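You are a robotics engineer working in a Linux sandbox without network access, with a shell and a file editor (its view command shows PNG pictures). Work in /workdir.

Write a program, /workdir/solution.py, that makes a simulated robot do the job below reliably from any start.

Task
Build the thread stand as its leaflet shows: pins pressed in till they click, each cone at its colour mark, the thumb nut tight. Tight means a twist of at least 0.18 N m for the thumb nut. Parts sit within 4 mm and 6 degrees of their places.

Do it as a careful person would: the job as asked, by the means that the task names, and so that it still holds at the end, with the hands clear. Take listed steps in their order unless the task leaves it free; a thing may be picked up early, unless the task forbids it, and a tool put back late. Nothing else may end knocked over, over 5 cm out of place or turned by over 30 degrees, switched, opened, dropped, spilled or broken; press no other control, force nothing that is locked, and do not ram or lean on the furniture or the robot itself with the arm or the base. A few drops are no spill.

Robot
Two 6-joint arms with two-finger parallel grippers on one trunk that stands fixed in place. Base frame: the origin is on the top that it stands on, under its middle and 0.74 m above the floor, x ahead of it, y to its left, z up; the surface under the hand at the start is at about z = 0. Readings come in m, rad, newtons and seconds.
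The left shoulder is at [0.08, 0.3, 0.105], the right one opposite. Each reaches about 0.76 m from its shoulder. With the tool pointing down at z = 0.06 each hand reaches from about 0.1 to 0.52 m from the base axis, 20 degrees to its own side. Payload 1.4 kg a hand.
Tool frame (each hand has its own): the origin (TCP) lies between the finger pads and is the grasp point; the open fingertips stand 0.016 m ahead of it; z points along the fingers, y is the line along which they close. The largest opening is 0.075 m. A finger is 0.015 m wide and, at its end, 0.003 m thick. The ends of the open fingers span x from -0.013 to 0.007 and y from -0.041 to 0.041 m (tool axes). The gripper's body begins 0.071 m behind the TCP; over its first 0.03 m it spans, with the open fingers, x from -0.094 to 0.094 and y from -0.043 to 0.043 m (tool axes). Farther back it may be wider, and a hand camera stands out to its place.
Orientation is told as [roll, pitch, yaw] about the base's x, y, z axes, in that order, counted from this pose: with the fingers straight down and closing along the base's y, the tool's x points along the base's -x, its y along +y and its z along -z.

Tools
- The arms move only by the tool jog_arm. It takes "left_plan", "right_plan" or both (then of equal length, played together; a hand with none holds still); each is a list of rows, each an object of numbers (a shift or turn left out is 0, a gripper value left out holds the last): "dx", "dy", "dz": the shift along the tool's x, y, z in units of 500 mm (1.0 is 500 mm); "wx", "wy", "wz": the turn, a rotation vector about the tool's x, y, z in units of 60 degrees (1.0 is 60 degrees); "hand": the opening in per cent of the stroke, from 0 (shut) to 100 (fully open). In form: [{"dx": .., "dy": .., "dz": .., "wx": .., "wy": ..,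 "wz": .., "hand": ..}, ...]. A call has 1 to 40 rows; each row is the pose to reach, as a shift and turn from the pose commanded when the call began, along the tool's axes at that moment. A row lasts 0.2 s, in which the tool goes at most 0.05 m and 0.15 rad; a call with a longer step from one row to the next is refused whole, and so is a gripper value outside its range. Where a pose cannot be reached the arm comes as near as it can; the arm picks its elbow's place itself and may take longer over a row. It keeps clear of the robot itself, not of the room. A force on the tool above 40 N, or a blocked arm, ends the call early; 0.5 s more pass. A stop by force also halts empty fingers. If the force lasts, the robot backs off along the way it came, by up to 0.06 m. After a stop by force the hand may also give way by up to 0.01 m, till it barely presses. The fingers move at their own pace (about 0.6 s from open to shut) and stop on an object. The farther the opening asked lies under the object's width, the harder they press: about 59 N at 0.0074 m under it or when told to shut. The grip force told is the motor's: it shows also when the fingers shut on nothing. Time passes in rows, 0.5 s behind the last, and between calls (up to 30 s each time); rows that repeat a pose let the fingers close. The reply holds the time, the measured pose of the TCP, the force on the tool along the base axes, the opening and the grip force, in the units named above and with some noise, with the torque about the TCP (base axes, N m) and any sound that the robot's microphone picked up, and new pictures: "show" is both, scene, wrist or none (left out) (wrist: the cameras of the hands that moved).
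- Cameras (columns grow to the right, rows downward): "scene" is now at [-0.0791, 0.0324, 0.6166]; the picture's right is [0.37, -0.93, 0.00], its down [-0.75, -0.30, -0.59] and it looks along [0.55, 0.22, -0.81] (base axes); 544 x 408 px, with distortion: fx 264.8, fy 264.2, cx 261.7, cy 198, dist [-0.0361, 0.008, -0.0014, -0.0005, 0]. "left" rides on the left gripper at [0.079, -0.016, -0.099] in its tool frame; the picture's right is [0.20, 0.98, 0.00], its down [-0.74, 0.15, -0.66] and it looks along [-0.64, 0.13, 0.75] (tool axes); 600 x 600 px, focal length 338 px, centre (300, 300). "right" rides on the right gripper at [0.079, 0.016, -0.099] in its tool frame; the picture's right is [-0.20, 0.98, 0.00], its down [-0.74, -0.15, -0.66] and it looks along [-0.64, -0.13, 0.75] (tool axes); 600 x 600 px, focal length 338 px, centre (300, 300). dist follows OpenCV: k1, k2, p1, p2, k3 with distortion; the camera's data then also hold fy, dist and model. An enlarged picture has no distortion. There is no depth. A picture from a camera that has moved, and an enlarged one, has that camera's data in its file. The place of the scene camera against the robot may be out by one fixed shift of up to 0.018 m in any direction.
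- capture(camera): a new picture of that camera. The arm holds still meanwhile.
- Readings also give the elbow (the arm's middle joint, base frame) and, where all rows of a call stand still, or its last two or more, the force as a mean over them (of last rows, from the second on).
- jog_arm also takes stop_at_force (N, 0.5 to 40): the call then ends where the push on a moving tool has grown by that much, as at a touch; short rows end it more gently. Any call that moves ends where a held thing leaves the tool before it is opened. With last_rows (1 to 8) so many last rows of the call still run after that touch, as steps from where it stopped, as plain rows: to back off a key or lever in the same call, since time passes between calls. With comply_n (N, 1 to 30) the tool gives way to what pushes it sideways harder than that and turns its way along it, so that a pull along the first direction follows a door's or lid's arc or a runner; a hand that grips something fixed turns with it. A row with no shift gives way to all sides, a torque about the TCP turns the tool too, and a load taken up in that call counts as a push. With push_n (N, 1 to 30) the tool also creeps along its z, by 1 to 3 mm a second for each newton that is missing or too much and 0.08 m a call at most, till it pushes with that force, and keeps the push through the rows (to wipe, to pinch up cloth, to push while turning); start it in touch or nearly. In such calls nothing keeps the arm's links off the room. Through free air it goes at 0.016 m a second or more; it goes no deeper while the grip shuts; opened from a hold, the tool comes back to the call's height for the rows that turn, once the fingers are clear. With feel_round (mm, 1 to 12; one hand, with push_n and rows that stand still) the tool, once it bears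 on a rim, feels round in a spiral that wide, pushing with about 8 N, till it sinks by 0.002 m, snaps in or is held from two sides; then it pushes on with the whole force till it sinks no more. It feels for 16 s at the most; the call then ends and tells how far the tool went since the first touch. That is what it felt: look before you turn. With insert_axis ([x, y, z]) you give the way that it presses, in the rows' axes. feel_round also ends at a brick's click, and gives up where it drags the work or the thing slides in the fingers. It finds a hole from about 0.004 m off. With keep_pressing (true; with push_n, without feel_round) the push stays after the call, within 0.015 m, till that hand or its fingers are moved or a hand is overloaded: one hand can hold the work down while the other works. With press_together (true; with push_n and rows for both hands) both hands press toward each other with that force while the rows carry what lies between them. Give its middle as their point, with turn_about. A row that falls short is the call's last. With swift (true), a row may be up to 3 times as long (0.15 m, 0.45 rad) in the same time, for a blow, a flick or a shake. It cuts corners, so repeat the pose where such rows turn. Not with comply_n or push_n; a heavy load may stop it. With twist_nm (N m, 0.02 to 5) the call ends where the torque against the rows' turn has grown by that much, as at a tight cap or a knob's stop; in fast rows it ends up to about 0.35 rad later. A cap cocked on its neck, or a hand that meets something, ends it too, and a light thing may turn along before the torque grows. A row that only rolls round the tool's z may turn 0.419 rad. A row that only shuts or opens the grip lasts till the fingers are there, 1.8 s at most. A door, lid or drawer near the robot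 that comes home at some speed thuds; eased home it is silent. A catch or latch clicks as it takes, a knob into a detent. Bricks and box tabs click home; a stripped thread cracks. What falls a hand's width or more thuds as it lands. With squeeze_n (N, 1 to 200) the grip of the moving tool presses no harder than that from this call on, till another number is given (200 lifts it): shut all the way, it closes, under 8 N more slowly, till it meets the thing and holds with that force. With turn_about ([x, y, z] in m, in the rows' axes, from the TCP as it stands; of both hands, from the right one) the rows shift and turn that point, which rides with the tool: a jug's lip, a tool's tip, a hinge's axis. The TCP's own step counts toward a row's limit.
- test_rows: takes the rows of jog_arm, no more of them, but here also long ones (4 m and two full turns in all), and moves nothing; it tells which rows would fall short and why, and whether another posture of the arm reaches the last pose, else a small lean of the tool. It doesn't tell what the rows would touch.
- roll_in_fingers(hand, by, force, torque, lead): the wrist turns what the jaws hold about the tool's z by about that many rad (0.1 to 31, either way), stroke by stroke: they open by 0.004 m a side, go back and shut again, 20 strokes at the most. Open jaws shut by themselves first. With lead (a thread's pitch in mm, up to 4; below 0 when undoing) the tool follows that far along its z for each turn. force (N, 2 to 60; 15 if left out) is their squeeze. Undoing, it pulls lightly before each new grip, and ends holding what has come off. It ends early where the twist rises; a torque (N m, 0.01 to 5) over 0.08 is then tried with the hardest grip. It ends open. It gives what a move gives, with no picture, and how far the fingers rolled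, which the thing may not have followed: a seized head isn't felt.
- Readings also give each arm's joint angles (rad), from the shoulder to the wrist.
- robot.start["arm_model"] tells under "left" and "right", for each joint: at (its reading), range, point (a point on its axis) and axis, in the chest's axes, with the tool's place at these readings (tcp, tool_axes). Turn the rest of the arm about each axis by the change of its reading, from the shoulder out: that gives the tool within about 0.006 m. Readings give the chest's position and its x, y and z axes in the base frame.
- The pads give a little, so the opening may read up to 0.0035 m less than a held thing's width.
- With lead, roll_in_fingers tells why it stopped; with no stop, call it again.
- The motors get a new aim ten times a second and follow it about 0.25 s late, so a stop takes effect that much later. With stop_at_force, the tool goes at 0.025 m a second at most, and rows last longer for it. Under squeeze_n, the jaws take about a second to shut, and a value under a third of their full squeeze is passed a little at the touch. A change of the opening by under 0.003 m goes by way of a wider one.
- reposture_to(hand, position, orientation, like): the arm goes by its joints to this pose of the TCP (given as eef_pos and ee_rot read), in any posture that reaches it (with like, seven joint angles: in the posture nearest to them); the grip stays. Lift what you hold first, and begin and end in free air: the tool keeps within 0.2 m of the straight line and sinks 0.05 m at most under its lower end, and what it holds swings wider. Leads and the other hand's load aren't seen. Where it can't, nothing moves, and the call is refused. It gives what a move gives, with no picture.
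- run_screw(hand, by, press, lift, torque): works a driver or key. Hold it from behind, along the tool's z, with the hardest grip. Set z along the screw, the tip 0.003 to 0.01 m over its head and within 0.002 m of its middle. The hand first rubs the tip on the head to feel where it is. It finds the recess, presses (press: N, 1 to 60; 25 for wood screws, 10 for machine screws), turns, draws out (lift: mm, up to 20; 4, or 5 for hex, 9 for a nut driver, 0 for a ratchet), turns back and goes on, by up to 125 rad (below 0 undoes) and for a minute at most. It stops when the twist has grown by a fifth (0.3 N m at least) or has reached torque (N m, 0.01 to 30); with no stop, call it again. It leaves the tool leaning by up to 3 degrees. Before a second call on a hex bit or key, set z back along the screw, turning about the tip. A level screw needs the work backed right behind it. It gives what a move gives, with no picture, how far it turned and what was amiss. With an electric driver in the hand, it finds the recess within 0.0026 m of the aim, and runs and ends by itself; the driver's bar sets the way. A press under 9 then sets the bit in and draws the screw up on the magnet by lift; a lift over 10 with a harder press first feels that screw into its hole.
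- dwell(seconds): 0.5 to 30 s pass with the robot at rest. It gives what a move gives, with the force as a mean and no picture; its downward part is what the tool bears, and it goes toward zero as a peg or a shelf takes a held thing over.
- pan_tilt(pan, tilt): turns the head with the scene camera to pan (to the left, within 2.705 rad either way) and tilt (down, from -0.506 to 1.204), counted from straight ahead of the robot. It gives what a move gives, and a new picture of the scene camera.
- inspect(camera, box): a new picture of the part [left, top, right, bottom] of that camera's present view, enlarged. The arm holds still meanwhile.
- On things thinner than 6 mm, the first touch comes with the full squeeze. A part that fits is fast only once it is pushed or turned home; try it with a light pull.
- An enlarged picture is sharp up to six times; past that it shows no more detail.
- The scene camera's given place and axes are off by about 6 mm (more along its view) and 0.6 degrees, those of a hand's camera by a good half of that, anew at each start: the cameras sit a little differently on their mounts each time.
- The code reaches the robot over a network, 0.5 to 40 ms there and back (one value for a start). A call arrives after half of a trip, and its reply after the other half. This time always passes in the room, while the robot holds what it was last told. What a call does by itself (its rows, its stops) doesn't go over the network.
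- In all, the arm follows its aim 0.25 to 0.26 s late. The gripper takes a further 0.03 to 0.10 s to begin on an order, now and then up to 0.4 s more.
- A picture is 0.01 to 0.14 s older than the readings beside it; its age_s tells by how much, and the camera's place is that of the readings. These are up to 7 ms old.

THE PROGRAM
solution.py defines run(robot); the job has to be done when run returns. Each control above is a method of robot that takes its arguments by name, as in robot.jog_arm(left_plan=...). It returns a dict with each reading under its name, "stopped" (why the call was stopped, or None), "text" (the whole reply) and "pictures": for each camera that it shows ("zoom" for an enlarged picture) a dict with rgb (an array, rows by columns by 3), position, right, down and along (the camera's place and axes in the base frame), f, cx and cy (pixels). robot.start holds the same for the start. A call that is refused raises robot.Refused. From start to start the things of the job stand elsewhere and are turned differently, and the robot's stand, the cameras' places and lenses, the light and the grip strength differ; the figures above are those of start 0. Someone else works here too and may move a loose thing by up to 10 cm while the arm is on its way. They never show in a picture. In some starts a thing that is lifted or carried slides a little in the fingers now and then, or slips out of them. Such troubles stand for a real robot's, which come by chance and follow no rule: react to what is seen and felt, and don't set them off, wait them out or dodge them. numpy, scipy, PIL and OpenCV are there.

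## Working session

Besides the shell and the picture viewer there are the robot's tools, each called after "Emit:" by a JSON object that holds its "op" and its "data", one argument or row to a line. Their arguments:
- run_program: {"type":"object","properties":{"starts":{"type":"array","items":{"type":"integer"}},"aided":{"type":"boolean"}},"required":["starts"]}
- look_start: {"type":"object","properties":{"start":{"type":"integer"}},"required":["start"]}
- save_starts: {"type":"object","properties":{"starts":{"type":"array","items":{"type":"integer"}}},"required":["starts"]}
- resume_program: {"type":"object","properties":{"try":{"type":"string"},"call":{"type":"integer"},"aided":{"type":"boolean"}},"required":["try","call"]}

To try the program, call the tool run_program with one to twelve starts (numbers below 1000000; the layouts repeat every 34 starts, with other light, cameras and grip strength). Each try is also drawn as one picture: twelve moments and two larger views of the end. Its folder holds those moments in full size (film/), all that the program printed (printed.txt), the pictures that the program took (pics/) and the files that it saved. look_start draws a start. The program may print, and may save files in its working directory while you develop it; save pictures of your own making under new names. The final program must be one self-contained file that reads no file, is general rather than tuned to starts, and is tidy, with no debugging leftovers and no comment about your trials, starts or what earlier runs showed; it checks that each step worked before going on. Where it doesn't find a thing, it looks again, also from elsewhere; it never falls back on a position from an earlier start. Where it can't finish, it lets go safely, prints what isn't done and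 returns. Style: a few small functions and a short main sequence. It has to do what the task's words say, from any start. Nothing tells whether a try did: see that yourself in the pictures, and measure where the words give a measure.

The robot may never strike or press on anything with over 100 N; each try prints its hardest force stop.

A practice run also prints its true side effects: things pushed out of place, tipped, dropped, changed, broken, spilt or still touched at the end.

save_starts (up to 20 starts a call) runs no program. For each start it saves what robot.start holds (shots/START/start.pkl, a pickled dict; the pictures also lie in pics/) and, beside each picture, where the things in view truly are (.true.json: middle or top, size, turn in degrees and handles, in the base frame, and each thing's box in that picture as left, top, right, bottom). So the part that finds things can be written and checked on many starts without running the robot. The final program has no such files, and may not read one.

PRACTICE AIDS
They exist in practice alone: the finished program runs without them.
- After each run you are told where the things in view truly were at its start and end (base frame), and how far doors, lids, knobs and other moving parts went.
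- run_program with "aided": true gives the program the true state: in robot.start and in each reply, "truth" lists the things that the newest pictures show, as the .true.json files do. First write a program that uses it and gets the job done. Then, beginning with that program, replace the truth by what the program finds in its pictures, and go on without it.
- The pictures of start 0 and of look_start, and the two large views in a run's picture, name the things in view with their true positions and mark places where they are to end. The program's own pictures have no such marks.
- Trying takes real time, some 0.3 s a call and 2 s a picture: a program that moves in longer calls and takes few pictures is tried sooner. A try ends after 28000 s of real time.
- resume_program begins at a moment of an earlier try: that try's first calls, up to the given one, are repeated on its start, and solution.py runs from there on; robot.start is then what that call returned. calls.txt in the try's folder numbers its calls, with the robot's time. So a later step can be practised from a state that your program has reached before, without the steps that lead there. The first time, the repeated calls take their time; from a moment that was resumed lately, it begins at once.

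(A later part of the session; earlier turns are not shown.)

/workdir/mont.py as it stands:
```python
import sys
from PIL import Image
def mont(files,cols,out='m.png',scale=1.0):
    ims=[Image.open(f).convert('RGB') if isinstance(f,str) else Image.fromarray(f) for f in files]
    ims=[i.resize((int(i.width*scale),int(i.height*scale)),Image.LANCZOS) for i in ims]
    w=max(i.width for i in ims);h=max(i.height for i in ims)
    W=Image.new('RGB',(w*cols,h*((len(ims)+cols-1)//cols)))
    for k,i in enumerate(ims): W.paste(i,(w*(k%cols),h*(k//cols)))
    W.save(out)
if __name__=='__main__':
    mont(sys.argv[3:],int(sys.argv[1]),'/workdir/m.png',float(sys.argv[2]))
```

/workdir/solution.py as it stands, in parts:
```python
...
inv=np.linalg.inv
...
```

```bash
cd /workdir; mkdir -p old; mv a[1-8].py old/; cat > src/10_geometry.py <<'E'
"""Builds the thread stand: pins, dishes, holders, cones, mast, guide bar and thumb nut, in the leaflet's order.

The arms are soft and their readings are off, so every picture feeds one Kalman filter that holds the errors of
the arms and cameras together with the poses of the parts. Poses are 4 x 4 matrices; units are m, rad and N.
"""
import cv2
import numpy as np
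from numpy.linalg import inv, norm
from scipy.spatial.transform import Rotation

MM = 1e-3
DEG = np.pi / 180
UP = np.array([0.0, 0.0, 1.0])
DOWN = np.diag([-1.0, 1.0, -1.0])


class Failed(Exception):
    """A step did not work out."""


# ---------------------------------------------------------------- geometry

def turn(axis, angle):
    """Rotation matrices about a coordinate axis, for one angle or many."""
    angle = np.asarray(angle, float)
    i, j = (axis + 1) % 3, (axis + 2) % 3
    R = np.zeros(angle.shape + (3, 3))
    R[..., axis, axis] = 1
    R[..., i, i] = R[..., j, j] = np.cos(angle)
    R[..., j, i] = np.sin(angle)
    R[..., i, j] = -np.sin(angle)
    return R


def pose(p=(0, 0, 0), R=np.eye(3)):
    p = np.asarray(p, float)
    T = np.zeros(np.broadcast_shapes(p.shape[:-1], R.shape[:-2]) + (4, 4))
    T[..., :3, :3], T[..., :3, 3], T[..., 3, 3] = R, p, 1
    return T


def spin(angle):
    return pose(R=turn(2, angle))


def shifted(T, shift):
    return pose(T[..., :3, 3] + shift, T[..., :3, :3])


def nudge(x):
    """The pose for a six-vector of shift and rotation vector."""
    x = np.asarray(x, float)
    R = Rotation.from_rotvec(x[..., 3:].reshape(-1, 3)).as_matrix()
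    return pose(x[..., :3], R.reshape(x.shape[:-1] + (3, 3)))


def six(T):
    """The six-vector of a pose; undoes nudge."""
    w = Rotation.from_matrix(T[..., :3, :3].reshape(-1, 3, 3)).as_rotvec()
    return np.concatenate([T[..., :3, 3], w.reshape(T.shape[:-2] + (3,))], -1)


def carry(T, points):
    """Points (N x 3) taken through one pose or many."""
    return np.asarray(points, float) @ np.swapaxes(T[..., :3, :3], -1, -2) + T[..., None, :3, 3]


def point(T, p):
    return T[..., :3, :3] @ np.asarray(p, float) + T[..., :3, 3]


def unit(v):
    return v / np.maximum(norm(v, axis=-1, keepdims=True), 1e-12)


def wrap(angle, period=2 * np.pi):
    return (angle + period / 2) % period - period / 2


def heading(v):
    return np.arctan2(v[..., 1], v[..., 0])


def tilt(T):
    return np.arccos(np.clip(T[..., 2, 2], -1, 1))


def between(A, B, shares):
    """Poses on the straight way from A to B."""
    return A @ nudge(np.outer(shares, six(inv(A) @ B)))


def ring(count):
    angles = np.arange(count) * 2 * np.pi / count
    return np.c_[np.cos(angles), np.sin(angles), np.zeros(count)]


# ---------------------------------------------------------------- the arm's make

SIDE = {"left": 1, "right": -1}
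OTHER = {"left": "right", "right": "left"}
UPPER_ARM, FOREARM, WRIST, TOOL = 0.264, np.array([0.245, 0, 0.06]), 0.074, np.array([0.044, 0, 0.1663])
LOWEST = np.array([-2.58, -1.535, 0.45, -1.535, -1.40, -2.059])
HIGHEST = np.array([2.58, 2.059, 3.054, 1.535, 1.40, 2.059])
STROKE = 0.075


def shoulder(hand):
    return np.array([0.06, 0.3 * SIDE[hand], 0.105])


def chain(hand, q):
    """Tool pose, joint places and joint axes for joint angles (..., 6)."""
    q = np.asarray(q, float)
    R0 = turn(2, q[..., 0])
    R1 = R0 @ turn(1, q[..., 1])
    R2 = R1 @ turn(1, q[..., 2] - np.pi / 2)
    R3 = R2 @ turn(1, q[..., 3] - np.pi / 2)
    R = R3 @ turn(0, q[..., 4]) @ DOWN @ turn(2, q[..., 5])
    p1 = shoulder(hand) + 0.02 * R0[..., 0]
    p2 = p1 + UPPER_ARM * R1[..., 2]
    p3 = p2 + R2 @ FOREARM
    p4 = p3 - WRIST * R3[..., 2]
    places = np.stack([p1 - 0.02 * R0[..., 0], p1, p2, p3, p4, p4], -2)
    axes = np.stack([R0[..., 2], R0[..., 1], R0[..., 1], R0[..., 1], R3[..., 0], R[..., 2]], -2)
    return pose(p4 + R @ TOOL, R), places, axes


def forward(hand, q):
    return chain(hand, q)[0]


def jacobian(hand, q):
    T, places, axes = chain(hand, q)
    return np.vstack([np.cross(axes, T[:3, 3] - places).T, axes.T])


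def inverse(hand, T):
    """Joint angles for tool poses; a pose out of reach gives an elbow angle outside its range."""
    R = T[..., :3, :3]
    w = T[..., :3, 3] - R @ TOOL - shoulder(hand)
    swing = heading(w)
    local = turn(2, -swing) @ R
    sway = np.arcsin(np.clip(local[..., 1, 2], -1, 1))
    pitch = np.arctan2(-local[..., 0, 2], -local[..., 2, 2])
    roll = heading((np.swapaxes(turn(1, pitch) @ turn(0, sway) @ DOWN, -1, -2) @ local)[..., 0])
    out = np.hypot(w[..., 0], w[..., 1]) - 0.02 + WRIST * np.sin(pitch)
    high = w[..., 2] + WRIST * np.cos(pitch)
    fore = norm(FOREARM)
    bend = np.arccos(np.clip((out ** 2 + high ** 2 - UPPER_ARM ** 2 - fore ** 2) / (2 * UPPER_ARM * fore), -1, 1))
    lift = np.arctan2(out, high) - np.arctan2(fore * np.sin(bend), UPPER_ARM + fore * np.cos(bend))
    elbow = bend + np.arctan2(FOREARM[2], FOREARM[0])
    return np.stack([swing, lift, elbow, pitch + np.pi - lift - elbow, sway, roll], -1)


def leeway(q):
    """How far the joints are from the nearest end of their ranges."""
    return np.minimum(q - LOWEST, HIGHEST - q).min(-1)


def weight_torques(T, places, axes):
    """Rough torques of the arm's own weight about its joints."""
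    middles = np.concatenate([(places[..., 1:5, :] + places[..., 2:6, :]) / 2,
                              point(T, [-0.03, 0, -0.09])[..., None, :]], -2)
    weights = np.triu(np.ones((6, 5)), -1) * [12.7, 9.8, 4.4, 3.4, 6.9]
    levers = weights @ middles - weights.sum(1)[:, None] * places
    return (np.cross(levers, -UP) * axes).sum(-1)


def finger_balls():
    """Balls (x, y, z, radius) that fill the finger on the +y side of the shut gripper."""
    balls = []
    for z, thick, back, count in ((14.3, 3.4, -7, 3), (8, 5, -12, 3), (0, 7, -20, 4), (-10, 9, -29, 4),
                                  (-22, 13, -39, 4), (-36, 19, -52, 4), (-52, 26, -70, 4), (-66, 30, -97, 5)):
        balls += [(x, thick / 2, z, thick / 2) for x in np.linspace(8 - thick * 0.45, back + thick * 0.45, count)]
    return np.array(balls) * MM


FINGER_BALLS = finger_balls()
BODY_BALLS = np.array([(x, y, -81, 14) for x in (-84, -64, -44, -24, -4) for y in (-33, -11, 11, 33)]
                      + [(-44, 0, -115, 33), (-44, 0, -145, 33), (-84, 0, -103, 20)]) * MM
CAMERA_BALLS = np.array([(0, 5, -124, 11), (20, 8, -121, 11), (40, 11, -119, 11), (60, 14, -116, 11),
                         (87, 17, -110, 23)]) * MM
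LINK_RADII = np.array([48, 48, 48, 62, 44, 40, 40, 40, 40, 46, 42, 48]) * MM


def hand_balls(hand, width):
    finger = FINGER_BALLS + [0, width / 2, 0, 0]
    return np.vstack([finger, finger * [1, -1, 1, 1], BODY_BALLS, CAMERA_BALLS * [1, -SIDE[hand], 1, 1]])


def arm_balls(hand, q, width, load=None):
    """Centres (..., N, 3) and radii of balls that fill the links, then the hand, then its load."""
    T, places, axes = chain(hand, q)
    p1, p2, p3, p4 = (places[..., k, :] for k in (1, 2, 3, 4))
    links = [p1 + (p2 - p1) * share for share in (0.3, 0.55, 0.78, 1)]
    links += [p2 + (p3 - p2) * share for share in (0.22, 0.38, 0.54, 0.7, 0.85, 1)]
    links += [p4, p4 + 0.066 * axes[..., 4, :]]
    local = hand_balls(hand, width)
    if load is not None:
        local = np.vstack([local, load])
    return np.concatenate([np.stack(links, -2), carry(T, local[:, :3])], -2), np.r_[LINK_RADII, local[:, 3]]


E
cat > src/20_solids.py <<'E'
# ---------------------------------------------------------------- solids, each as 14 planes that face outward

def frustum(z0, r0, z1, r1):
    normals = unit(ring(12) + UP * (r0 - r1) / (z1 - z0))
    sides = np.c_[normals, -(normals * (ring(12) * r0 + UP * z0)).sum(1) * MM]
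    return np.vstack([sides, [0, 0, 1, -z1 * MM], [0, 0, -1, z0 * MM]])


def wrapped(corners, normals):
    normals = unit(np.resize(np.array(normals, float), (14, 3)))
    return np.c_[normals, -(normals @ np.transpose(corners)).max(1) * MM]


def block(xs, ys, zs):
    return wrapped([(x, y, z) for x in xs for y in ys for z in zs], np.vstack([ring(8), ring(4) + UP, UP, -UP]))


def placed(solids, T):
    return np.asarray(solids) @ inv(T)


def distance(points, solids):
    """Distance of points (..., 3) from the nearest solid, below zero inside."""
    flat = points.reshape(-1, 3).astype("f4")
    planes = solids.transpose(1, 0, 2).reshape(-1, 4).astype("f4")
    depths = planes[:, :3] @ flat.T + planes[:, 3:]
    return depths.reshape(14, len(solids), -1).max(0).min(0).reshape(points.shape[:-1])


def hidden(eye, points, solids, grown=0.0):
    """Which points lie behind a solid as seen from the eye."""
    at_eye = (solids[..., :3] @ eye + solids[..., 3] - grown)[..., None]
    rate = solids[..., :3] @ (points - eye).T
    rate = np.where(abs(rate) < 1e-9, 1e-9, rate)
    share = -at_eye / rate
    enter = np.where(rate < 0, share, 0).max(1)
    leave = np.where(rate > 0, share, 1).min(1)
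    return (np.maximum(enter, 0) < np.minimum(leave, 1)).any(0)


def sight_gap(eye, points, centres, radii):
    """By how much the lines of sight to points (N x 3) clear balls (..., M, 3)."""
    rays = points - eye
    along = np.clip((centres - eye) @ unit(rays).T, 0, norm(rays, axis=1))
    square = ((centres - eye) ** 2).sum(-1)[..., None] - 2 * along * ((centres - eye) @ unit(rays).T) + along ** 2
    return (np.sqrt(np.maximum(square, 0)) - radii[:, None]).min(-2)


def hand_solids(width):
    """The fingers and the gripper's body in the tool frame."""
    corners = np.array([(7, 0, 16), (7, 3, 16), (-6, 0, 16), (-6, 3, 16), (9, 0, -68), (9, 27, -68),
                        (-84, 0, -68), (-84, 34, -68)]) + [0, width / 2 / MM, 0]
    normals = np.array([(1, 0, 0.024), (0, -1, 0), (0, 1, 0.286), (0.07, 1, 0.286), (-1, 0, 0.93), UP, -UP])
    return np.array([wrapped(corners * [1, side, 1], normals * [1, side, 1]) for side in (1, -1)]
                    + [block((-97, 9), (-48, 48), (-170, -62))])


E
cat > src/40_arm0.py <<'E'
FRICTION = np.array([7.5, 19, 21, 23, 17, 16]) * 1e-3
PARK = np.array([0, -0.9, 1.3, 1.0, 0, 0])
TUCK = np.array([0, -0.6, 2.0, 1.42, 0, 0])
import pickle,time
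np.set_printoptions(precision=2,suppress=True,linewidth=200)
LOG=open('log.txt','w')
def log(*a): print(*a,file=LOG,flush=True)
def read(r,h): return pose(r[h+'_eef_pos'],Rotation.from_euler('xyz',r[h+'_ee_rot']).as_matrix()@DOWN)
class Arm:
    def __init__(s,robot,h): s.robot=robot;s.h=h;s.r=robot.start;s.cmd=read(s.r,h);s.aim=s.q
    @property
    def q(s): return inverse(s.h,read(s.r,s.h))
    def play(s,qs,hand=None,**kw):
        Ts=forward(s.h,qs)
        for i in range(0,len(Ts),40):
            V=six(inv(s.cmd)@Ts[i:i+40])/np.repeat([.5,60*DEG],3)
            rows=[dict(zip(('dx','dy','dz','wx','wy','wz'),v.tolist()),**({} if hand is None else {'hand':hand})) for v in V]
            s.r=s.robot.jog_arm(**{s.h+'_plan':rows},**kw); s.cmd=Ts[i:i+40][-1]
            for k in s.r:
                if 'reach' in k or (k=='stopped' and s.r[k]): log(k,s.r[k])
    def joints(s,q,**kw):
        P=forward(s.h,np.linspace(s.aim,q,41));d=six(inv(P[:-1])@P[1:]);n=int(max(norm(d[:,:3],axis=1).max()/.04,norm(d[:,3:],axis=1).max()/.12)*40)+2
        s.play(np.linspace(s.aim,q,n)[1:],**kw);s.aim=q
    def settle(s,**kw):
        a=np.repeat(np.r_[np.linspace(1.9,.7,6)*(-1)**np.arange(6),0],2)
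        s.play(s.aim+np.outer(a,FRICTION*[1.2,1,-1,1,-1,1]),**kw)
def camT(p):
    R=np.array([p['right'],p['down'],p['along']]).T; U,_,V=np.linalg.svd(R); return pose(p['position'],U@V)
def run(robot):
    A={h:Arm(robot,h) for h in SIDE};out=dict(start=robot.start,tiles=[],cal=[],fingers=[]);truth={}
    def note(r):
        for t in r.get('truth',[]): truth[(t['name'],tuple(t['centre']))]=t
        return r
    note(robot.start)
    for h,a in A.items():
        T=forward(h,a.q);az=a.q[0];T1=pose(T[:3,3]+[0,0,.05],turn(2,az)@turn(1,-.12)@turn(2,-az)@T[:3,:3])
        qs=inverse(h,between(T,T1,[.25,.5,.75,1]));a.play(qs);a.aim=qs[-1]
        a.joints(TUCK+[az,0,0,0,0,0],show='wrist');note(a.r);a.joints(PARK,show='wrist');out['fingers'].append((h,a.r,robot.inspect(camera=h,box=[140,170,460,490])['pictures']['zoom']))
    for pan,ys in((.85,(.66,.33)),(0,(0,)),(-.85,(-.33,-.66))):
        r=note(robot.pan_tilt(pan=pan,tilt=.95));sc=r['pictures']['scene'];C=camT(sc);out['tiles'].append(sc)
        for y in ys:
            for x in(.18,.45):
                Q=point(inv(C),[x,y,.03]);u=Q[:2]/Q[2]*sc['f']+[sc['cx'],sc['cy']];w=np.array([1,.75])*.27/Q[2]*sc['f'];u=np.clip(u,w,[544,408]-w)
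                out['tiles'].append(note(robot.inspect(camera='scene',box=np.r_[u-w,u+w].astype(int).tolist()))['pictures']['zoom'])
    out['truth']=list(truth.values())
    b=[t for t in out['truth'] if 'base' in t['name']][0];m=[t for t in out['truth'] if 'mast' in t['name']][0]['centre']
    S=[block((-999,999),(-999,999),(-99,60)),block((m[0]*1e3+70,999),(-999,999),(0,900)),placed(frustum(0,15,230,15),pose([m[0],m[1],0])),placed(block((-85,-65),(-25,145),(0,105)),pose([m[0],m[1],0])),placed(frustum(0,90,700,120),pose([-.05,0,0]))]
    S+=[placed(frustum(0,30,125,25),pose([*t['centre'][:2],0])) for t in out['truth'] if 'thread cone' in t['name']];S=np.array(S)
    rng=np.random.default_rng(0);c=np.array(b['centre'])
    for h,a in A.items():
        def free(q0,q1):
            P,r=arm_balls(h,np.linspace(q0,q1,25),.075)
            return (distance(P,S)-r)[:,1:].min()>.025 and (norm(P[:,12:,None]-P[:,None,:4],axis=-1)-r[12:,None]-r[:4]).min()>.02 and (norm(P[:,12:]-shoulder(h),axis=-1)-r[12:]).min()>.09
        M=inv(read(robot.start,h))@camT(robot.start['pictures'][h])
        a.joints(TUCK);home=TUCK+[heading(c-shoulder(h)),0,0,0,0,0];a.joints(home);n=0
        for _ in range(20000):
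            if n>=NCAL: break
            R=turn(2,home[0]+rng.uniform(-1.8,1.8))@turn(1,-rng.uniform(-.7,.7))@turn(0,rng.uniform(-.8,.8))@DOWN
            C=pose(R=R)@M;p=c-C[:3,3]-C[:3,:3]@unit(np.array([rng.uniform(-.3,.3),rng.uniform(-.6,-.3),1]))*rng.uniform(.19,.33)
            q=inverse(h,pose(p,R))
            if leeway(q)>.08 and free(a.aim,q) and free(q,home):
                a.joints(q);e=q-a.q;a.settle(show='wrist');out['cal'].append((h,q,e,note(a.r)));n+=1
        a.joints(home);a.joints(TUCK);a.joints(PARK)
    out['truth']=list(truth.values())
    pickle.dump(out,open('out.pkl','wb'))
E
cat src/10_geometry.py src/20_solids.py src/40_arm0.py > solution.py; echo "NCAL=24" >> solution.py; python3 -c "
exec(open('solution.py').read())
print(forward('left',TUCK)[:3,3],forward('left',PARK)[:3,3])
P,r=arm_balls('left',np.linspace(TUCK,PARK,12),.075)
for p in P: print(((norm(p[:,:2]-[.06,.3],axis=1)+r)*(p[:,2]-r<.26)).max().round(3),end=' ')
q=np.random.uniform(LOWEST,HIGHEST,(5,6))*.4+[0,0,1,0,0,0];print(abs(inverse('left',forward('left',q))-q).max())
"
```

```text
[0.2  0.3  0.18] [0.16 0.3  0.52]
0.217 0.197 0.203 0.208 0.214 0.219 0.225 0.23 0.235 0.24 0.244 0.249 8.881784197001252e-16
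```

Emit:
{"op": "run_program", "data": {
  "starts": [8,12,20,26],
  "aided": true
}}

```text
start 8: the program ran to its end; ended at 43 s after 31 calls; force stops 0; side effects: none; picture: runs/007_start8/film.png
truly, at the start (base frame, m): thread stand base middle [0.438, -0.263, 0.018], turned -86.0 degrees; cone dish middle [0.146, -0.022, 0.007], turned 81.0 degrees; cone holder middle [0.329, -0.611, 0.036], turned 48.0 degrees; yellow thread cone middle [0.429, 0.087, 0.067], turned -36.0 degrees; cone dish middle [0.187, 0.114, 0.007], turned 111.0 degrees; cone holder middle [0.187, -0.344, 0.02], turned 116.0 degrees; green thread cone middle [0.332, 0.198, 0.067], turned 4.0 degrees; cone dish middle [0.22, -0.275, 0.007], turned -3.0 degrees; cone holder middle [0.192, -0.684, 0.02], turned -69.0 degrees; red thread cone middle [0.485, 0.284, 0.034], turned 167.0 degrees; cone dish middle [0.174, 0.232, 0.007], turned -43.0 degrees; cone holder middle [0.398, -0.738, 0.02], turned -102.0 degrees; blue thread cone middle [0.463, -0.121, 0.04], turned -13.0 degrees; steel mast middle [0.48, -0.655, 0.117], turned -90.0 degrees; thread guide bar middle [0.37, -0.468, 0.028], turned 0.0 degrees; spool pin middle [0.405, -0.52, 0.052], turned 90.0 degrees
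truly, at the end (base frame, m): thread stand base middle [0.438, -0.263, 0.018], turned -86.0 degrees; cone dish middle [0.146, -0.022, 0.007], turned 81.0 degrees; cone holder middle [0.329, -0.611, 0.036], turned 48.0 degrees; yellow thread cone middle [0.429, 0.087, 0.067], turned -36.0 degrees; cone dish middle [0.187, 0.114, 0.007], turned 111.0 degrees; cone holder middle [0.187, -0.344, 0.02], turned 116.0 degrees; green thread cone middle [0.332, 0.198, 0.067], turned 4.0 degrees; cone dish middle [0.22, -0.275, 0.007], turned -3.0 degrees; cone holder middle [0.192, -0.684, 0.02], turned -69.0 degrees; red thread cone middle [0.485, 0.284, 0.034], turned 167.0 degrees; cone dish middle [0.174, 0.232, 0.007], turned -43.0 degrees; cone holder middle [0.398, -0.738, 0.02], turned -102.0 degrees; blue thread cone middle [0.463, -0.121, 0.04], turned -13.0 degrees; steel mast middle [0.48, -0.655, 0.117], turned -90.0 degrees; thread guide bar middle [0.37, -0.468, 0.028], turned 0.0 degrees; spool pin middle [0.405, -0.52, 0.052], turned 90.0 degrees

start 12: the program ran to its end; ended at 49 s after 31 calls; force stops 0; side effects: none; picture: runs/007_start12/film.png
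truly, at the start (base frame, m): thread stand base middle [0.265, 0.083, 0.018], turned -1.0 degrees; cone dish middle [0.292, 0.283, 0.019], turned 6.0 degrees; cone holder middle [0.178, -0.344, 0.02], turned 22.0 degrees; yellow thread cone middle [0.468, 0.366, 0.067], turned -137.0 degrees; cone dish middle [0.143, 0.45, 0.007], turned -177.0 degrees; cone holder middle [0.478, -0.249, 0.036], turned -96.0 degrees; cone dish middle [0.167, 0.309, 0.007], turned 13.0 degrees; cone holder middle [0.408, -0.082, 0.02], turned 101.0 degrees; red thread cone middle [0.459, 0.495, 0.067], turned 54.0 degrees; cone dish middle [0.275, 0.371, 0.019], turned -178.0 degrees; cone holder middle [0.323, -0.347, 0.036], turned -53.0 degrees; blue thread cone middle [0.45, 0.185, 0.022], turned 8.0 degrees; steel mast middle [0.48, -0.355, 0.117], turned -90.0 degrees; thread guide bar middle [0.37, -0.168, 0.028], turned 0.0 degrees; spool pin middle [0.405, -0.22, 0.052], turned 90.0 degrees; spool pin middle [0.405, -0.27, 0.052], turned 90.0 degrees
truly, at the end (base frame, m): thread stand base middle [0.265, 0.083, 0.018], turned -1.0 degrees; cone dish middle [0.292, 0.283, 0.019], turned 6.0 degrees; cone holder middle [0.178, -0.344, 0.02], turned 22.0 degrees; cone holder middle [0.478, -0.249, 0.036], turned -96.0 degrees; cone dish middle [0.167, 0.309, 0.007], turned 13.0 degrees; cone holder middle [0.408, -0.082, 0.02], turned 101.0 degrees; cone dish middle [0.275, 0.371, 0.019], turned -178.0 degrees; cone holder middle [0.323, -0.347, 0.036], turned -53.0 degrees; blue thread cone middle [0.45, 0.185, 0.022], turned 8.0 degrees; steel mast middle [0.48, -0.355, 0.117], turned -90.0 degrees; thread guide bar middle [0.37, -0.168, 0.028], turned 0.0 degrees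; spool pin middle [0.405, -0.22, 0.052], turned 90.0 degrees; spool pin middle [0.405, -0.27, 0.052], turned 90.0 degrees; spool pin middle [0.405, -0.32, 0.052], turned 90.0 degrees; spool pin middle [0.405, -0.37, 0.052], turned 90.0 degrees

start 20: the program ran to its end; ended at 39 s after 31 calls; force stops 0; side effects: none; picture: runs/007_start20/film.png
truly, at the start (base frame, m): thread stand base middle [0.36, 0.255, 0.018], turned -90.0 degrees; cone dish middle [0.117, 0.484, 0.007], turned -148.0 degrees; cone holder middle [0.203, 0.114, 0.02], turned 99.0 degrees; yellow thread cone middle [0.486, 0.591, 0.067], turned 21.0 degrees; cone dish middle [0.221, 0.31, 0.007], turned 13.0 degrees; cone holder middle [0.336, -0.131, 0.036], turned 80.0 degrees; green thread cone middle [0.368, 0.668, 0.067], turned 90.0 degrees; cone dish middle [0.324, 0.766, 0.007], turned 50.0 degrees; cone holder middle [0.395, -0.233, 0.02], turned -145.0 degrees; red thread cone middle [0.486, 0.782, 0.033], turned -17.0 degrees; cone dish middle [0.237, 0.402, 0.007], turned -161.0 degrees; cone holder middle [0.478, 0.116, 0.02], turned -73.0 degrees; blue thread cone middle [0.465, 0.353, 0.022], turned -167.0 degrees; steel mast middle [0.48, -0.155, 0.117], turned -90.0 degrees; thread guide bar middle [0.37, 0.032, 0.028], turned 0.0 degrees; spool pin middle [0.405, -0.02, 0.052], turned 90.0 degrees
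truly, at the end (base frame, m): thread stand base middle [0.36, 0.255, 0.018], turned -90.0 degrees; cone holder middle [0.203, 0.114, 0.02], turned 99.0 degrees; cone dish middle [0.221, 0.31, 0.007], turned 13.0 degrees; cone holder middle [0.336, -0.131, 0.036], turned 80.0 degrees; cone holder middle [0.395, -0.233, 0.02], turned -145.0 degrees; cone holder middle [0.478, 0.116, 0.02], turned -73.0 degrees; blue thread cone middle [0.465, 0.353, 0.022], turned -167.0 degrees; steel mast middle [0.48, -0.155, 0.117], turned -90.0 degrees; thread guide bar middle [0.37, 0.032, 0.028], turned 0.0 degrees; spool pin middle [0.405, -0.02, 0.052], turned 90.0 degrees; spool pin middle [0.405, -0.07, 0.052], turned 90.0 degrees; spool pin middle [0.405, -0.12, 0.052], turned 90.0 degrees; spool pin middle [0.405, -0.17, 0.052], turned 90.0 degrees

start 26: the program ran to its end; ended at 47 s after 31 calls; force stops 0; side effects: none; picture: runs/007_start26/film.png
truly, at the start (base frame, m): thread stand base middle [0.401, 0.156, 0.018], turned 104.0 degrees; cone dish middle [0.096, 0.569, 0.007], turned -9.0 degrees; cone holder middle [0.179, -0.012, 0.02], turned 180.0 degrees; yellow thread cone middle [0.456, 0.463, 0.067], turned 173.0 degrees; cone dish middle [0.248, 0.485, 0.019], turned -170.0 degrees; cone holder middle [0.485, -0.157, 0.036], turned -146.0 degrees; cone dish middle [0.148, 0.411, 0.007], turned 121.0 degrees; cone holder middle [0.18, -0.141, 0.015], turned 96.0 degrees; red thread cone middle [0.425, 0.687, 0.028], turned -179.0 degrees; cone dish middle [0.236, 0.287, 0.007], turned 157.0 degrees; cone holder middle [0.413, -0.319, 0.026], turned -162.0 degrees; blue thread cone middle [0.452, 0.376, 0.067], turned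 178.0 degrees; steel mast middle [0.48, -0.255, 0.117], turned -90.0 degrees; thread guide bar middle [0.37, -0.068, 0.028], turned 0.0 degrees; spool pin middle [0.405, -0.12, 0.052], turned 90.0 degrees; spool pin middle [0.405, -0.17, 0.052], turned 90.0 degrees
truly, at the end (base frame, m): thread stand base middle [0.401, 0.156, 0.018], turned 104.0 degrees; cone holder middle [0.179, -0.012, 0.02], turned 180.0 degrees; cone holder middle [0.485, -0.157, 0.036], turned -146.0 degrees; cone holder middle [0.18, -0.141, 0.015], turned 96.0 degrees; cone dish middle [0.236, 0.287, 0.007], turned 157.0 degrees; cone holder middle [0.413, -0.319, 0.026], turned -162.0 degrees; steel mast middle [0.48, -0.255, 0.117], turned -90.0 degrees; thread guide bar middle [0.37, -0.068, 0.028], turned 0.0 degrees; spool pin middle [0.405, -0.12, 0.052], turned 90.0 degrees; spool pin middle [0.405, -0.17, 0.052], turned 90.0 degrees; spool pin middle [0.405, -0.22, 0.052], turned 90.0 degrees; spool pin middle [0.405, -0.27, 0.052], turned 90.0 degrees
```

```bash
cd /workdir; cat runs/007*/log.txt; python3 -c "
import pickle
from mont import mont
o=pickle.load(open('runs/007_start8/out.pkl','rb'))
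mont([t['rgb'] for t in o['tiles']]+[f[2]['rgb'][:408,:544] for f in o['fingers']],4,scale=.73)
for t in o['truth']:
    if 'cone' not in t['name'] and 'pin' not in t['name'] or 'board' in t['name']: print([v for k,v in t.items() if k in('name','centre','size','foot_top_z','tilt')])
"
```

```text
left hand out of reach, approached as far as the arm can row 9 (row 9: the arm can't take that pose from this posture; short by 0.007 m and 0.017 rad)
left hand out of reach, approached as far as the arm can row 11 (row 11: the arm would meet the robot's body; short by 0.011 m and 0.052 rad)
left hand out of reach, approached as far as the arm can row 11 (row 11: the arm can't take that pose from this posture; short by 0.022 m and 0.07 rad)
right hand out of reach, approached as far as the arm can row 4 (row 4: the arm can't take that pose from this posture; short by 0.031 m and 0.122 rad)
right hand out of reach, approached as far as the arm can row 1 (row 1: the arm can't take that pose from this posture; short by 0.016 m and 0.105 rad)
right hand out of reach, approached as far as the arm can row 1 (row 1: the arm can't take that pose from this posture; short by 0.016 m and 0.105 rad)
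right hand out of reach, approached as far as the arm can row 12 (row 12: joint 2 at its end (1 is at the shoulder); short by 0.035 m and 0.122 rad)
left hand out of reach, approached as far as the arm can row 9 (row 9: the arm can't take that pose from this posture; short by 0.006 m and 0.017 rad)
left hand out of reach, approached as far as the arm can row 11 (row 11: the arm would meet the robot's body; short by 0.007 m and 0.035 rad)
left hand out of reach, approached as far as the arm can row 11 (row 11: the arm can't take that pose from this posture; short by 0.018 m and 0.07 rad)
right hand out of reach, approached as far as the arm can row 3 (row 3: the arm can't take that pose from this posture; short by 0.006 m and 0.017 rad)
right hand out of reach, approached as far as the arm can row 1 (row 1: the arm can't take that pose from this posture; short by 0.012 m and 0.087 rad)
right hand out of reach, approached as far as the arm can row 1 (row 1: the arm can't take that pose from this posture; short by 0.012 m and 0.087 rad)
right hand out of reach, approached as far as the arm can row 11 (row 11: joint 2 at its end (1 is at the shoulder); short by 0.008 m and 0.035 rad)
['thread stand base', [0.438, -0.263, 0.018], [0.33, 0.12, 0.035], 0, [0.0, 0.035]]
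['steel mast', [0.48, -0.655, 0.117], [0.016, 0.012, 0.225], 0, [0.004, 0.229]]
['thread guide bar', [0.37, -0.468, 0.028], [0.284, 0.018, 0.008], 0, [0.024, 0.032]]
['thumb nut', [0.368, 0.08, 0.02], [0.028, 0.028, 0.015], 0, [0.012, 0.027]]
```

View /workdir/m.png

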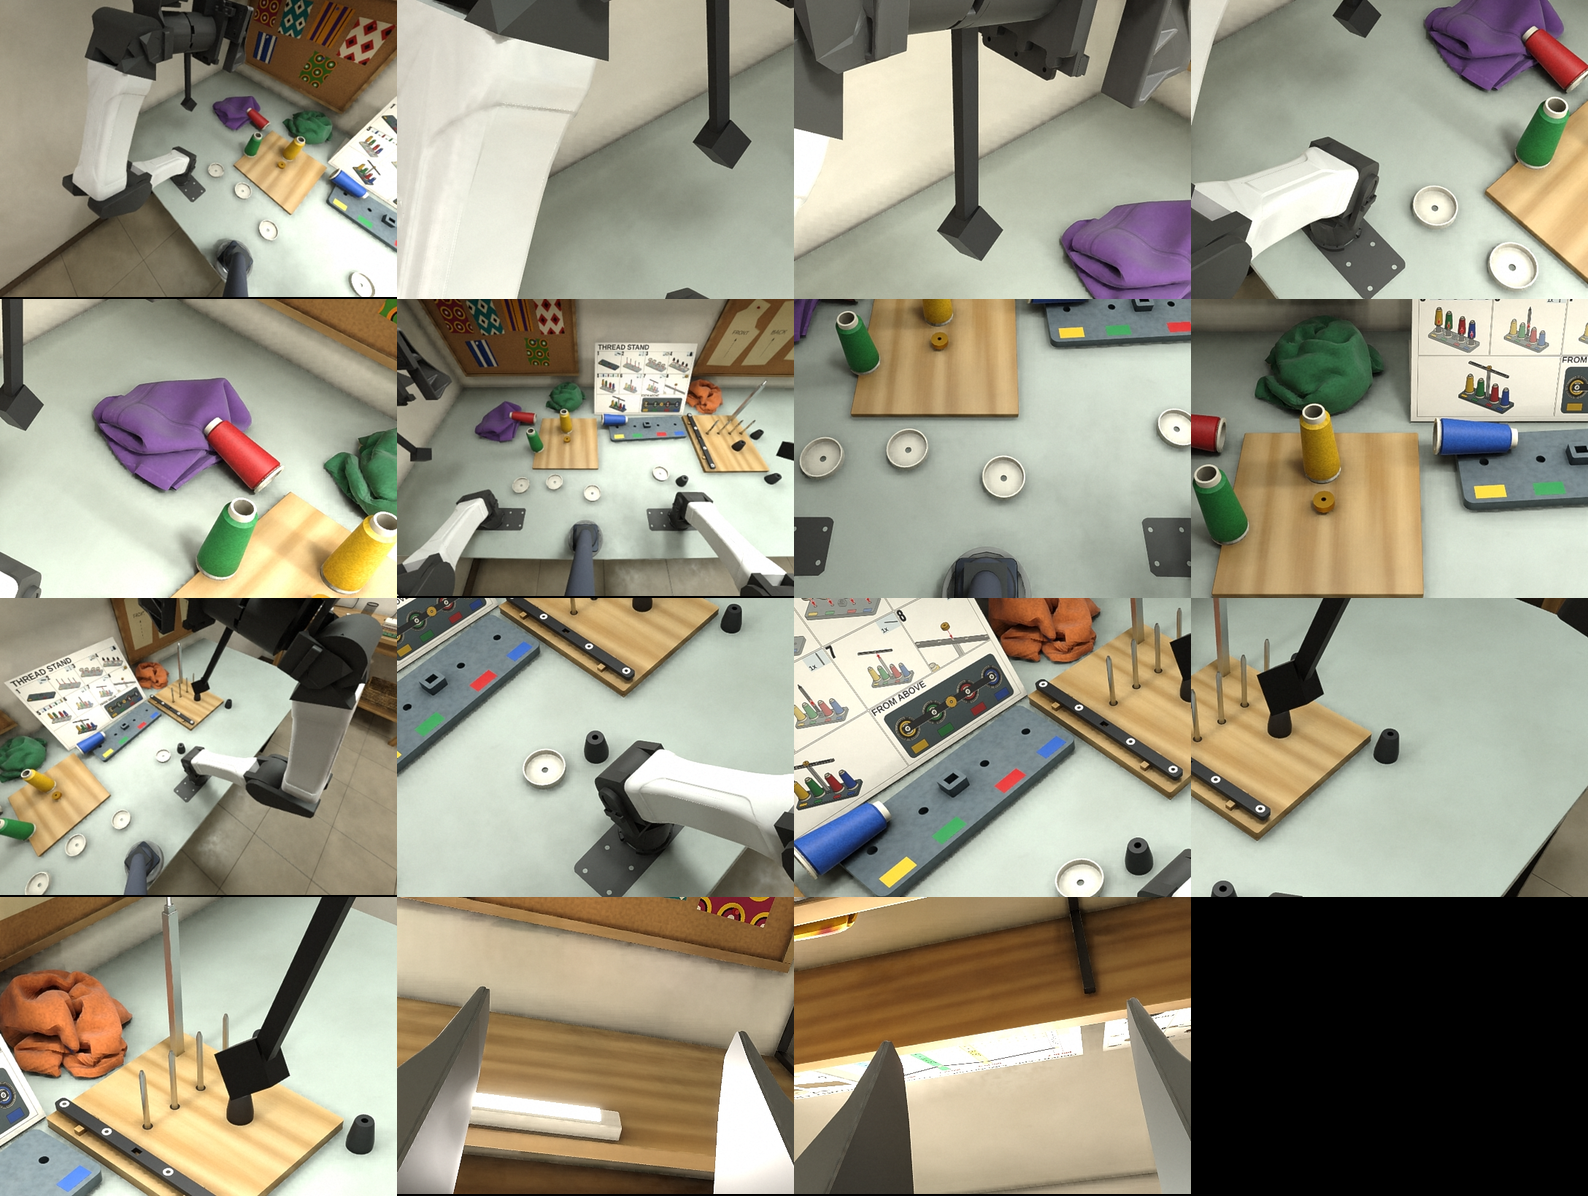

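```bash
cd /workdir; wc -l runs/007*/log.txt; cat runs/007_start12/calls.txt | head -12; python3 -c "
exec(open('solution.py').read())
h='left'
P,r=arm_balls(h,np.linspace(TUCK,TUCK,2),.075)
print((norm(P[:,12:,None]-P[:,None,:4],axis=-1)-r[12:,None]-r[:4]).min(),(norm(P[:,12:]-shoulder(h),axis=-1)-r[12:]).min(), (P[0,:,2]-r)[:5])
S=np.array([block((-999,999),(-999,999),(-99,60)),placed(frustum(0,90,700,120),pose([-.05,0,0]))]);print((distance(P,S)-r)[0,:14])
for s in (8,12,20,26):
  o=pickle.load(open(f'runs/007_start{s}/out.pkl','rb'))
  for h,r,_ in o['fingers']: print(s,h,inverse(h,read(o['start'],h)),inverse(h,read(r,h)))
print(len(o['cal']))
"
```

```text
   0 runs/007_start12/log.txt
   7 runs/007_start20/log.txt
   0 runs/007_start26/log.txt
   7 runs/007_start8/log.txt
  14 total
1 1.4 s jog_arm
2 3.1 s jog_arm
3 6.0 s jog_arm
4 6.0 s inspect
5 7.4 s jog_arm
6 9.1 s jog_arm
7 12.2 s jog_arm
8 12.2 s inspect
9 13.7 s pan_tilt
10 13.7 s inspect
11 13.7 s inspect
12 13.7 s inspect
0.018450711264826544 0.13274132593216204 [0.12 0.18 0.23 0.26 0.3 ]
[0.06 0.12 0.15 0.13 0.15 0.15 0.17 0.18 0.2  0.21 0.23 0.25 0.1  0.11]
8 left [-0.01  0.43  1.33  1.37 -0.02 -0.02] [ 0.29 -0.81  1.5   1.14 -0.25  0.05]
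8 right [-1.09  0.4   1.38  1.36 -0.   -1.07] [ 3.1  -0.28  1.39  3.73 -0.06  3.13]
12 left [-0.01  0.44  1.33  1.37 -0.02 -0.02] [ 3.13 -0.28  1.39  3.72 -0.03  3.13]
12 right [0.21 0.44 1.3  1.41 0.02 0.2 ] [ 3.13 -0.28  1.41  3.71  0.   -3.14]
20 left [-0.01  0.43  1.33  1.38 -0.02 -0.02] [-0.02 -0.81  1.5   1.14 -0.01  0.  ]
20 right [0.01 0.45 1.29 1.42 0.02 0.02] [-3.13 -0.28  1.4   3.73 -0.   -3.14]
26 left [0.93 0.06 1.8  1.3  0.01 0.91] [-3.12 -0.29  1.4   3.72  0.03 -3.13]
26 right [0.01 0.08 1.75 1.32 0.02 0.02] [ 3.12 -0.28  1.39  3.72 -0.03  3.14]
0
```

```bash
cd /workdir; python3 - <<'E'
s=open('src/40_arm0.py').read()
s=s.replace("PARK = np.array([0, -0.9, 1.3, 1.0, 0, 0])","PARKS={h:np.array([-.5*k,-.8,1.9,.2,0,1.5*k]) for h,k in SIDE.items()}").replace("joints(PARK","joints(PARKS[h]").replace("r[:4]).min()>.02","r[:4]).min()>.0")
s=s.replace("note(a.r);a.joints(PARKS[h],show='wrist');out['fingers'].append((h,a.r,robot.inspect(camera=h,box=[140,170,460,490])['pictures']['zoom']))","note(a.r);out['fingers'].append((h,a.r,robot.inspect(camera=h,box=[140,170,460,490])['pictures']['zoom']));a.joints(PARKS[h])")
s=s.replace("        a.joints(home);a.joints(TUCK)","        a.joints(home)\n        for w in(0,50,100):\n            a.play([home]*3,hand=w);out['fingers'].append((h,a.r,robot.inspect(camera=h,box=[140,170,460,490])['pictures']['zoom']))\n        a.joints(TUCK)")
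open('src/40_arm0.py','w').write(s)
s=open('src/10_geometry.py').read()
s=s.replace('''    """How far the joints are from the nearest end of their ranges."""
    return np.minimum(q - LOWEST, HIGHEST - q).min(-1)''','''    """How far the joints are from the ends of their ranges, and the wrist from the arm's upright axis."""
    a, b, c = np.moveaxis(np.cumsum(q[..., 1:4], -1), -1, 0)
    out = 0.02 + UPPER_ARM * np.sin(a) + FOREARM[0] * np.sin(b) - FOREARM[2] * np.cos(b) + WRIST * np.sin(c)
    return np.minimum(np.minimum(q - LOWEST, HIGHEST - q).min(-1), (out - 0.07) * 6)''')
open('src/10_geometry.py','w').write(s)
E
cat src/10_geometry.py src/20_solids.py src/40_arm0.py > solution.py; echo "NCAL=26" >> solution.py
```

```text
(no output)
```

Emit:
{"op": "run_program", "data": {
  "starts": [7,12,15,26],
  "aided": true
}}

```text
start 7: the program ran to its end; ended at 388 s after 147 calls; force stops 0; side effects: none; picture: runs/008_start7/film.png
truly, at the start (base frame, m): thread stand base middle [0.27, -0.12, 0.018], turned 17.0 degrees; cone dish middle [0.261, 0.336, 0.007], turned 130.0 degrees; cone holder middle [0.353, -0.571, 0.036], turned 116.0 degrees; yellow thread cone middle [0.438, 0.178, 0.067], turned -87.0 degrees; cone dish middle [0.152, 0.148, 0.007], turned 13.0 degrees; cone holder middle [0.252, -0.456, 0.036], turned 126.0 degrees; green thread cone middle [0.322, 0.388, 0.022], turned -16.0 degrees; cone dish middle [0.133, 0.037, 0.007], turned -102.0 degrees; cone holder middle [0.197, -0.513, 0.02], turned -18.0 degrees; red thread cone middle [0.471, 0.276, 0.067], turned -65.0 degrees; cone dish middle [0.335, 0.056, 0.019], turned -109.0 degrees; cone holder middle [0.199, -0.622, 0.02], turned -71.0 degrees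; blue thread cone middle [0.446, 0.079, 0.067], turned 112.0 degrees; steel mast middle [0.48, -0.555, 0.117], turned -90.0 degrees; thread guide bar middle [0.37, -0.368, 0.028], turned 0.0 degrees; spool pin middle [0.405, -0.42, 0.052], turned 90.0 degrees
truly, at the end (base frame, m): thread stand base middle [0.27, -0.12, 0.018], turned 17.0 degrees; cone dish middle [0.261, 0.336, 0.007], turned 130.0 degrees; cone holder middle [0.353, -0.571, 0.036], turned 116.0 degrees; yellow thread cone middle [0.438, 0.178, 0.067], turned -87.0 degrees; cone dish middle [0.152, 0.148, 0.007], turned 13.0 degrees; cone holder middle [0.252, -0.456, 0.036], turned 126.0 degrees; green thread cone middle [0.322, 0.388, 0.022], turned -16.0 degrees; cone dish middle [0.133, 0.037, 0.007], turned -102.0 degrees; cone holder middle [0.197, -0.513, 0.02], turned -18.0 degrees; red thread cone middle [0.471, 0.276, 0.067], turned -65.0 degrees; cone dish middle [0.335, 0.056, 0.019], turned -109.0 degrees; cone holder middle [0.199, -0.622, 0.02], turned -71.0 degrees; blue thread cone middle [0.446, 0.079, 0.067], turned 112.0 degrees; steel mast middle [0.48, -0.555, 0.117], turned -90.0 degrees; thread guide bar middle [0.37, -0.368, 0.028], turned 0.0 degrees; spool pin middle [0.405, -0.42, 0.052], turned 90.0 degrees

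start 12: the program ran to its end; ended at 389 s after 147 calls; force stops 0; side effects: none; picture: runs/008_start12/film.png
truly, at the start (base frame, m): thread stand base middle [0.265, 0.083, 0.018], turned -1.0 degrees; cone dish middle [0.292, 0.283, 0.019], turned 6.0 degrees; cone holder middle [0.178, -0.344, 0.02], turned 22.0 degrees; yellow thread cone middle [0.468, 0.366, 0.067], turned -137.0 degrees; cone dish middle [0.143, 0.45, 0.007], turned -177.0 degrees; cone holder middle [0.478, -0.249, 0.036], turned -96.0 degrees; cone dish middle [0.167, 0.309, 0.007], turned 13.0 degrees; cone holder middle [0.408, -0.082, 0.02], turned 101.0 degrees; red thread cone middle [0.459, 0.495, 0.067], turned 54.0 degrees; cone dish middle [0.275, 0.371, 0.019], turned -178.0 degrees; cone holder middle [0.323, -0.347, 0.036], turned -53.0 degrees; blue thread cone middle [0.45, 0.185, 0.022], turned 8.0 degrees; steel mast middle [0.48, -0.355, 0.117], turned -90.0 degrees; thread guide bar middle [0.37, -0.168, 0.028], turned 0.0 degrees; spool pin middle [0.405, -0.22, 0.052], turned 90.0 degrees; spool pin middle [0.405, -0.27, 0.052], turned 90.0 degrees
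truly, at the end (base frame, m): thread stand base middle [0.265, 0.083, 0.018], turned -1.0 degrees; cone dish middle [0.292, 0.283, 0.019], turned 6.0 degrees; cone holder middle [0.178, -0.344, 0.02], turned 22.0 degrees; yellow thread cone middle [0.468, 0.366, 0.067], turned -137.0 degrees; cone holder middle [0.478, -0.249, 0.036], turned -96.0 degrees; green thread cone middle [0.357, 0.5, 0.067], turned -168.0 degrees; cone dish middle [0.167, 0.309, 0.007], turned 13.0 degrees; cone holder middle [0.408, -0.082, 0.02], turned 101.0 degrees; red thread cone middle [0.459, 0.495, 0.067], turned 54.0 degrees; cone dish middle [0.275, 0.371, 0.019], turned -178.0 degrees; cone holder middle [0.323, -0.347, 0.036], turned -53.0 degrees; blue thread cone middle [0.45, 0.185, 0.022], turned 8.0 degrees; steel mast middle [0.48, -0.355, 0.117], turned -90.0 degrees; thread guide bar middle [0.37, -0.168, 0.028], turned 0.0 degrees; spool pin middle [0.405, -0.22, 0.052], turned 90.0 degrees; spool pin middle [0.405, -0.27, 0.052], turned 90.0 degrees

start 15: the program ran to its end; ended at 372 s after 147 calls; force stops 0; side effects: none; picture: runs/008_start15/film.png
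truly, at the start (base frame, m): thread stand base middle [0.393, 0.054, 0.018], turned -86.0 degrees; cone dish middle [0.187, 0.346, 0.007], turned 175.0 degrees; cone holder middle [0.454, -0.46, 0.015], turned -165.0 degrees; yellow thread cone middle [0.45, 0.394, 0.067], turned 133.0 degrees; cone dish middle [0.367, 0.307, 0.019], turned 19.0 degrees; cone holder middle [0.277, -0.23, 0.036], turned -88.0 degrees; green thread cone middle [0.368, 0.468, 0.067], turned 90.0 degrees; cone dish middle [0.116, 0.004, 0.007], turned 5.0 degrees; cone holder middle [0.2, -0.369, 0.02], turned 73.0 degrees; red thread cone middle [0.508, 0.549, 0.055], turned -115.0 degrees; cone dish middle [0.176, 0.471, 0.007], turned -156.0 degrees; cone holder middle [0.336, -0.382, 0.036], turned 17.0 degrees; blue thread cone middle [0.458, 0.292, 0.067], turned 90.0 degrees; steel mast middle [0.48, -0.355, 0.117], turned -90.0 degrees; thread guide bar middle [0.37, -0.168, 0.028], turned 0.0 degrees; spool pin middle [0.405, -0.22, 0.052], turned 90.0 degrees
truly, at the end (base frame, m): thread stand base middle [0.393, 0.054, 0.018], turned -86.0 degrees; cone holder middle [0.454, -0.46, 0.015], turned -165.0 degrees; cone dish middle [0.367, 0.307, 0.019], turned 19.0 degrees; cone holder middle [0.277, -0.23, 0.036], turned -88.0 degrees; cone dish middle [0.116, 0.004, 0.007], turned 5.0 degrees; cone holder middle [0.2, -0.369, 0.02], turned 73.0 degrees; red thread cone middle [0.508, 0.549, 0.055], turned -115.0 degrees; cone holder middle [0.336, -0.382, 0.036], turned 17.0 degrees; blue thread cone middle [0.458, 0.292, 0.067], turned 90.0 degrees; steel mast middle [0.48, -0.355, 0.117], turned -90.0 degrees; thread guide bar middle [0.37, -0.168, 0.028], turned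 0.0 degrees; spool pin middle [0.405, -0.22, 0.052], turned 90.0 degrees; spool pin middle [0.405, -0.27, 0.052], turned 90.0 degrees; spool pin middle [0.405, -0.32, 0.052], turned 90.0 degrees; spool pin middle [0.405, -0.37, 0.052], turned 90.0 degrees; folded yellow t-shirt middle [0.595, -0.27, 0.651], turned -89.0 degrees

start 26: the program ran to its end; ended at 382 s after 147 calls; force stops 0; side effects: none; picture: runs/008_start26/film.png
truly, at the start (base frame, m): thread stand base middle [0.401, 0.156, 0.018], turned 104.0 degrees; cone dish middle [0.096, 0.569, 0.007], turned -9.0 degrees; cone holder middle [0.179, -0.012, 0.02], turned 180.0 degrees; yellow thread cone middle [0.456, 0.463, 0.067], turned 173.0 degrees; cone dish middle [0.248, 0.485, 0.019], turned -170.0 degrees; cone holder middle [0.485, -0.157, 0.036], turned -146.0 degrees; cone dish middle [0.148, 0.411, 0.007], turned 121.0 degrees; cone holder middle [0.18, -0.141, 0.015], turned 96.0 degrees; red thread cone middle [0.425, 0.687, 0.028], turned -179.0 degrees; cone dish middle [0.236, 0.287, 0.007], turned 157.0 degrees; cone holder middle [0.413, -0.319, 0.026], turned -162.0 degrees; blue thread cone middle [0.452, 0.376, 0.067], turned 178.0 degrees; steel mast middle [0.48, -0.255, 0.117], turned -90.0 degrees; thread guide bar middle [0.37, -0.068, 0.028], turned 0.0 degrees; spool pin middle [0.405, -0.12, 0.052], turned 90.0 degrees; spool pin middle [0.405, -0.17, 0.052], turned 90.0 degrees
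truly, at the end (base frame, m): thread stand base middle [0.401, 0.156, 0.018], turned 104.0 degrees; cone holder middle [0.179, -0.012, 0.02], turned 180.0 degrees; yellow thread cone middle [0.456, 0.463, 0.067], turned 173.0 degrees; cone holder middle [0.485, -0.157, 0.036], turned -146.0 degrees; cone holder middle [0.18, -0.141, 0.015], turned 96.0 degrees; red thread cone middle [0.425, 0.687, 0.028], turned -179.0 degrees; cone dish middle [0.236, 0.287, 0.007], turned 157.0 degrees; cone holder middle [0.413, -0.319, 0.026], turned -162.0 degrees; blue thread cone middle [0.452, 0.376, 0.067], turned 178.0 degrees; steel mast middle [0.48, -0.255, 0.117], turned -90.0 degrees; thread guide bar middle [0.37, -0.068, 0.028], turned 0.0 degrees; spool pin middle [0.405, -0.12, 0.052], turned 90.0 degrees; spool pin middle [0.405, -0.17, 0.052], turned 90.0 degrees; spool pin middle [0.405, -0.22, 0.052], turned 90.0 degrees; spool pin middle [0.405, -0.27, 0.052], turned 90.0 degrees
```

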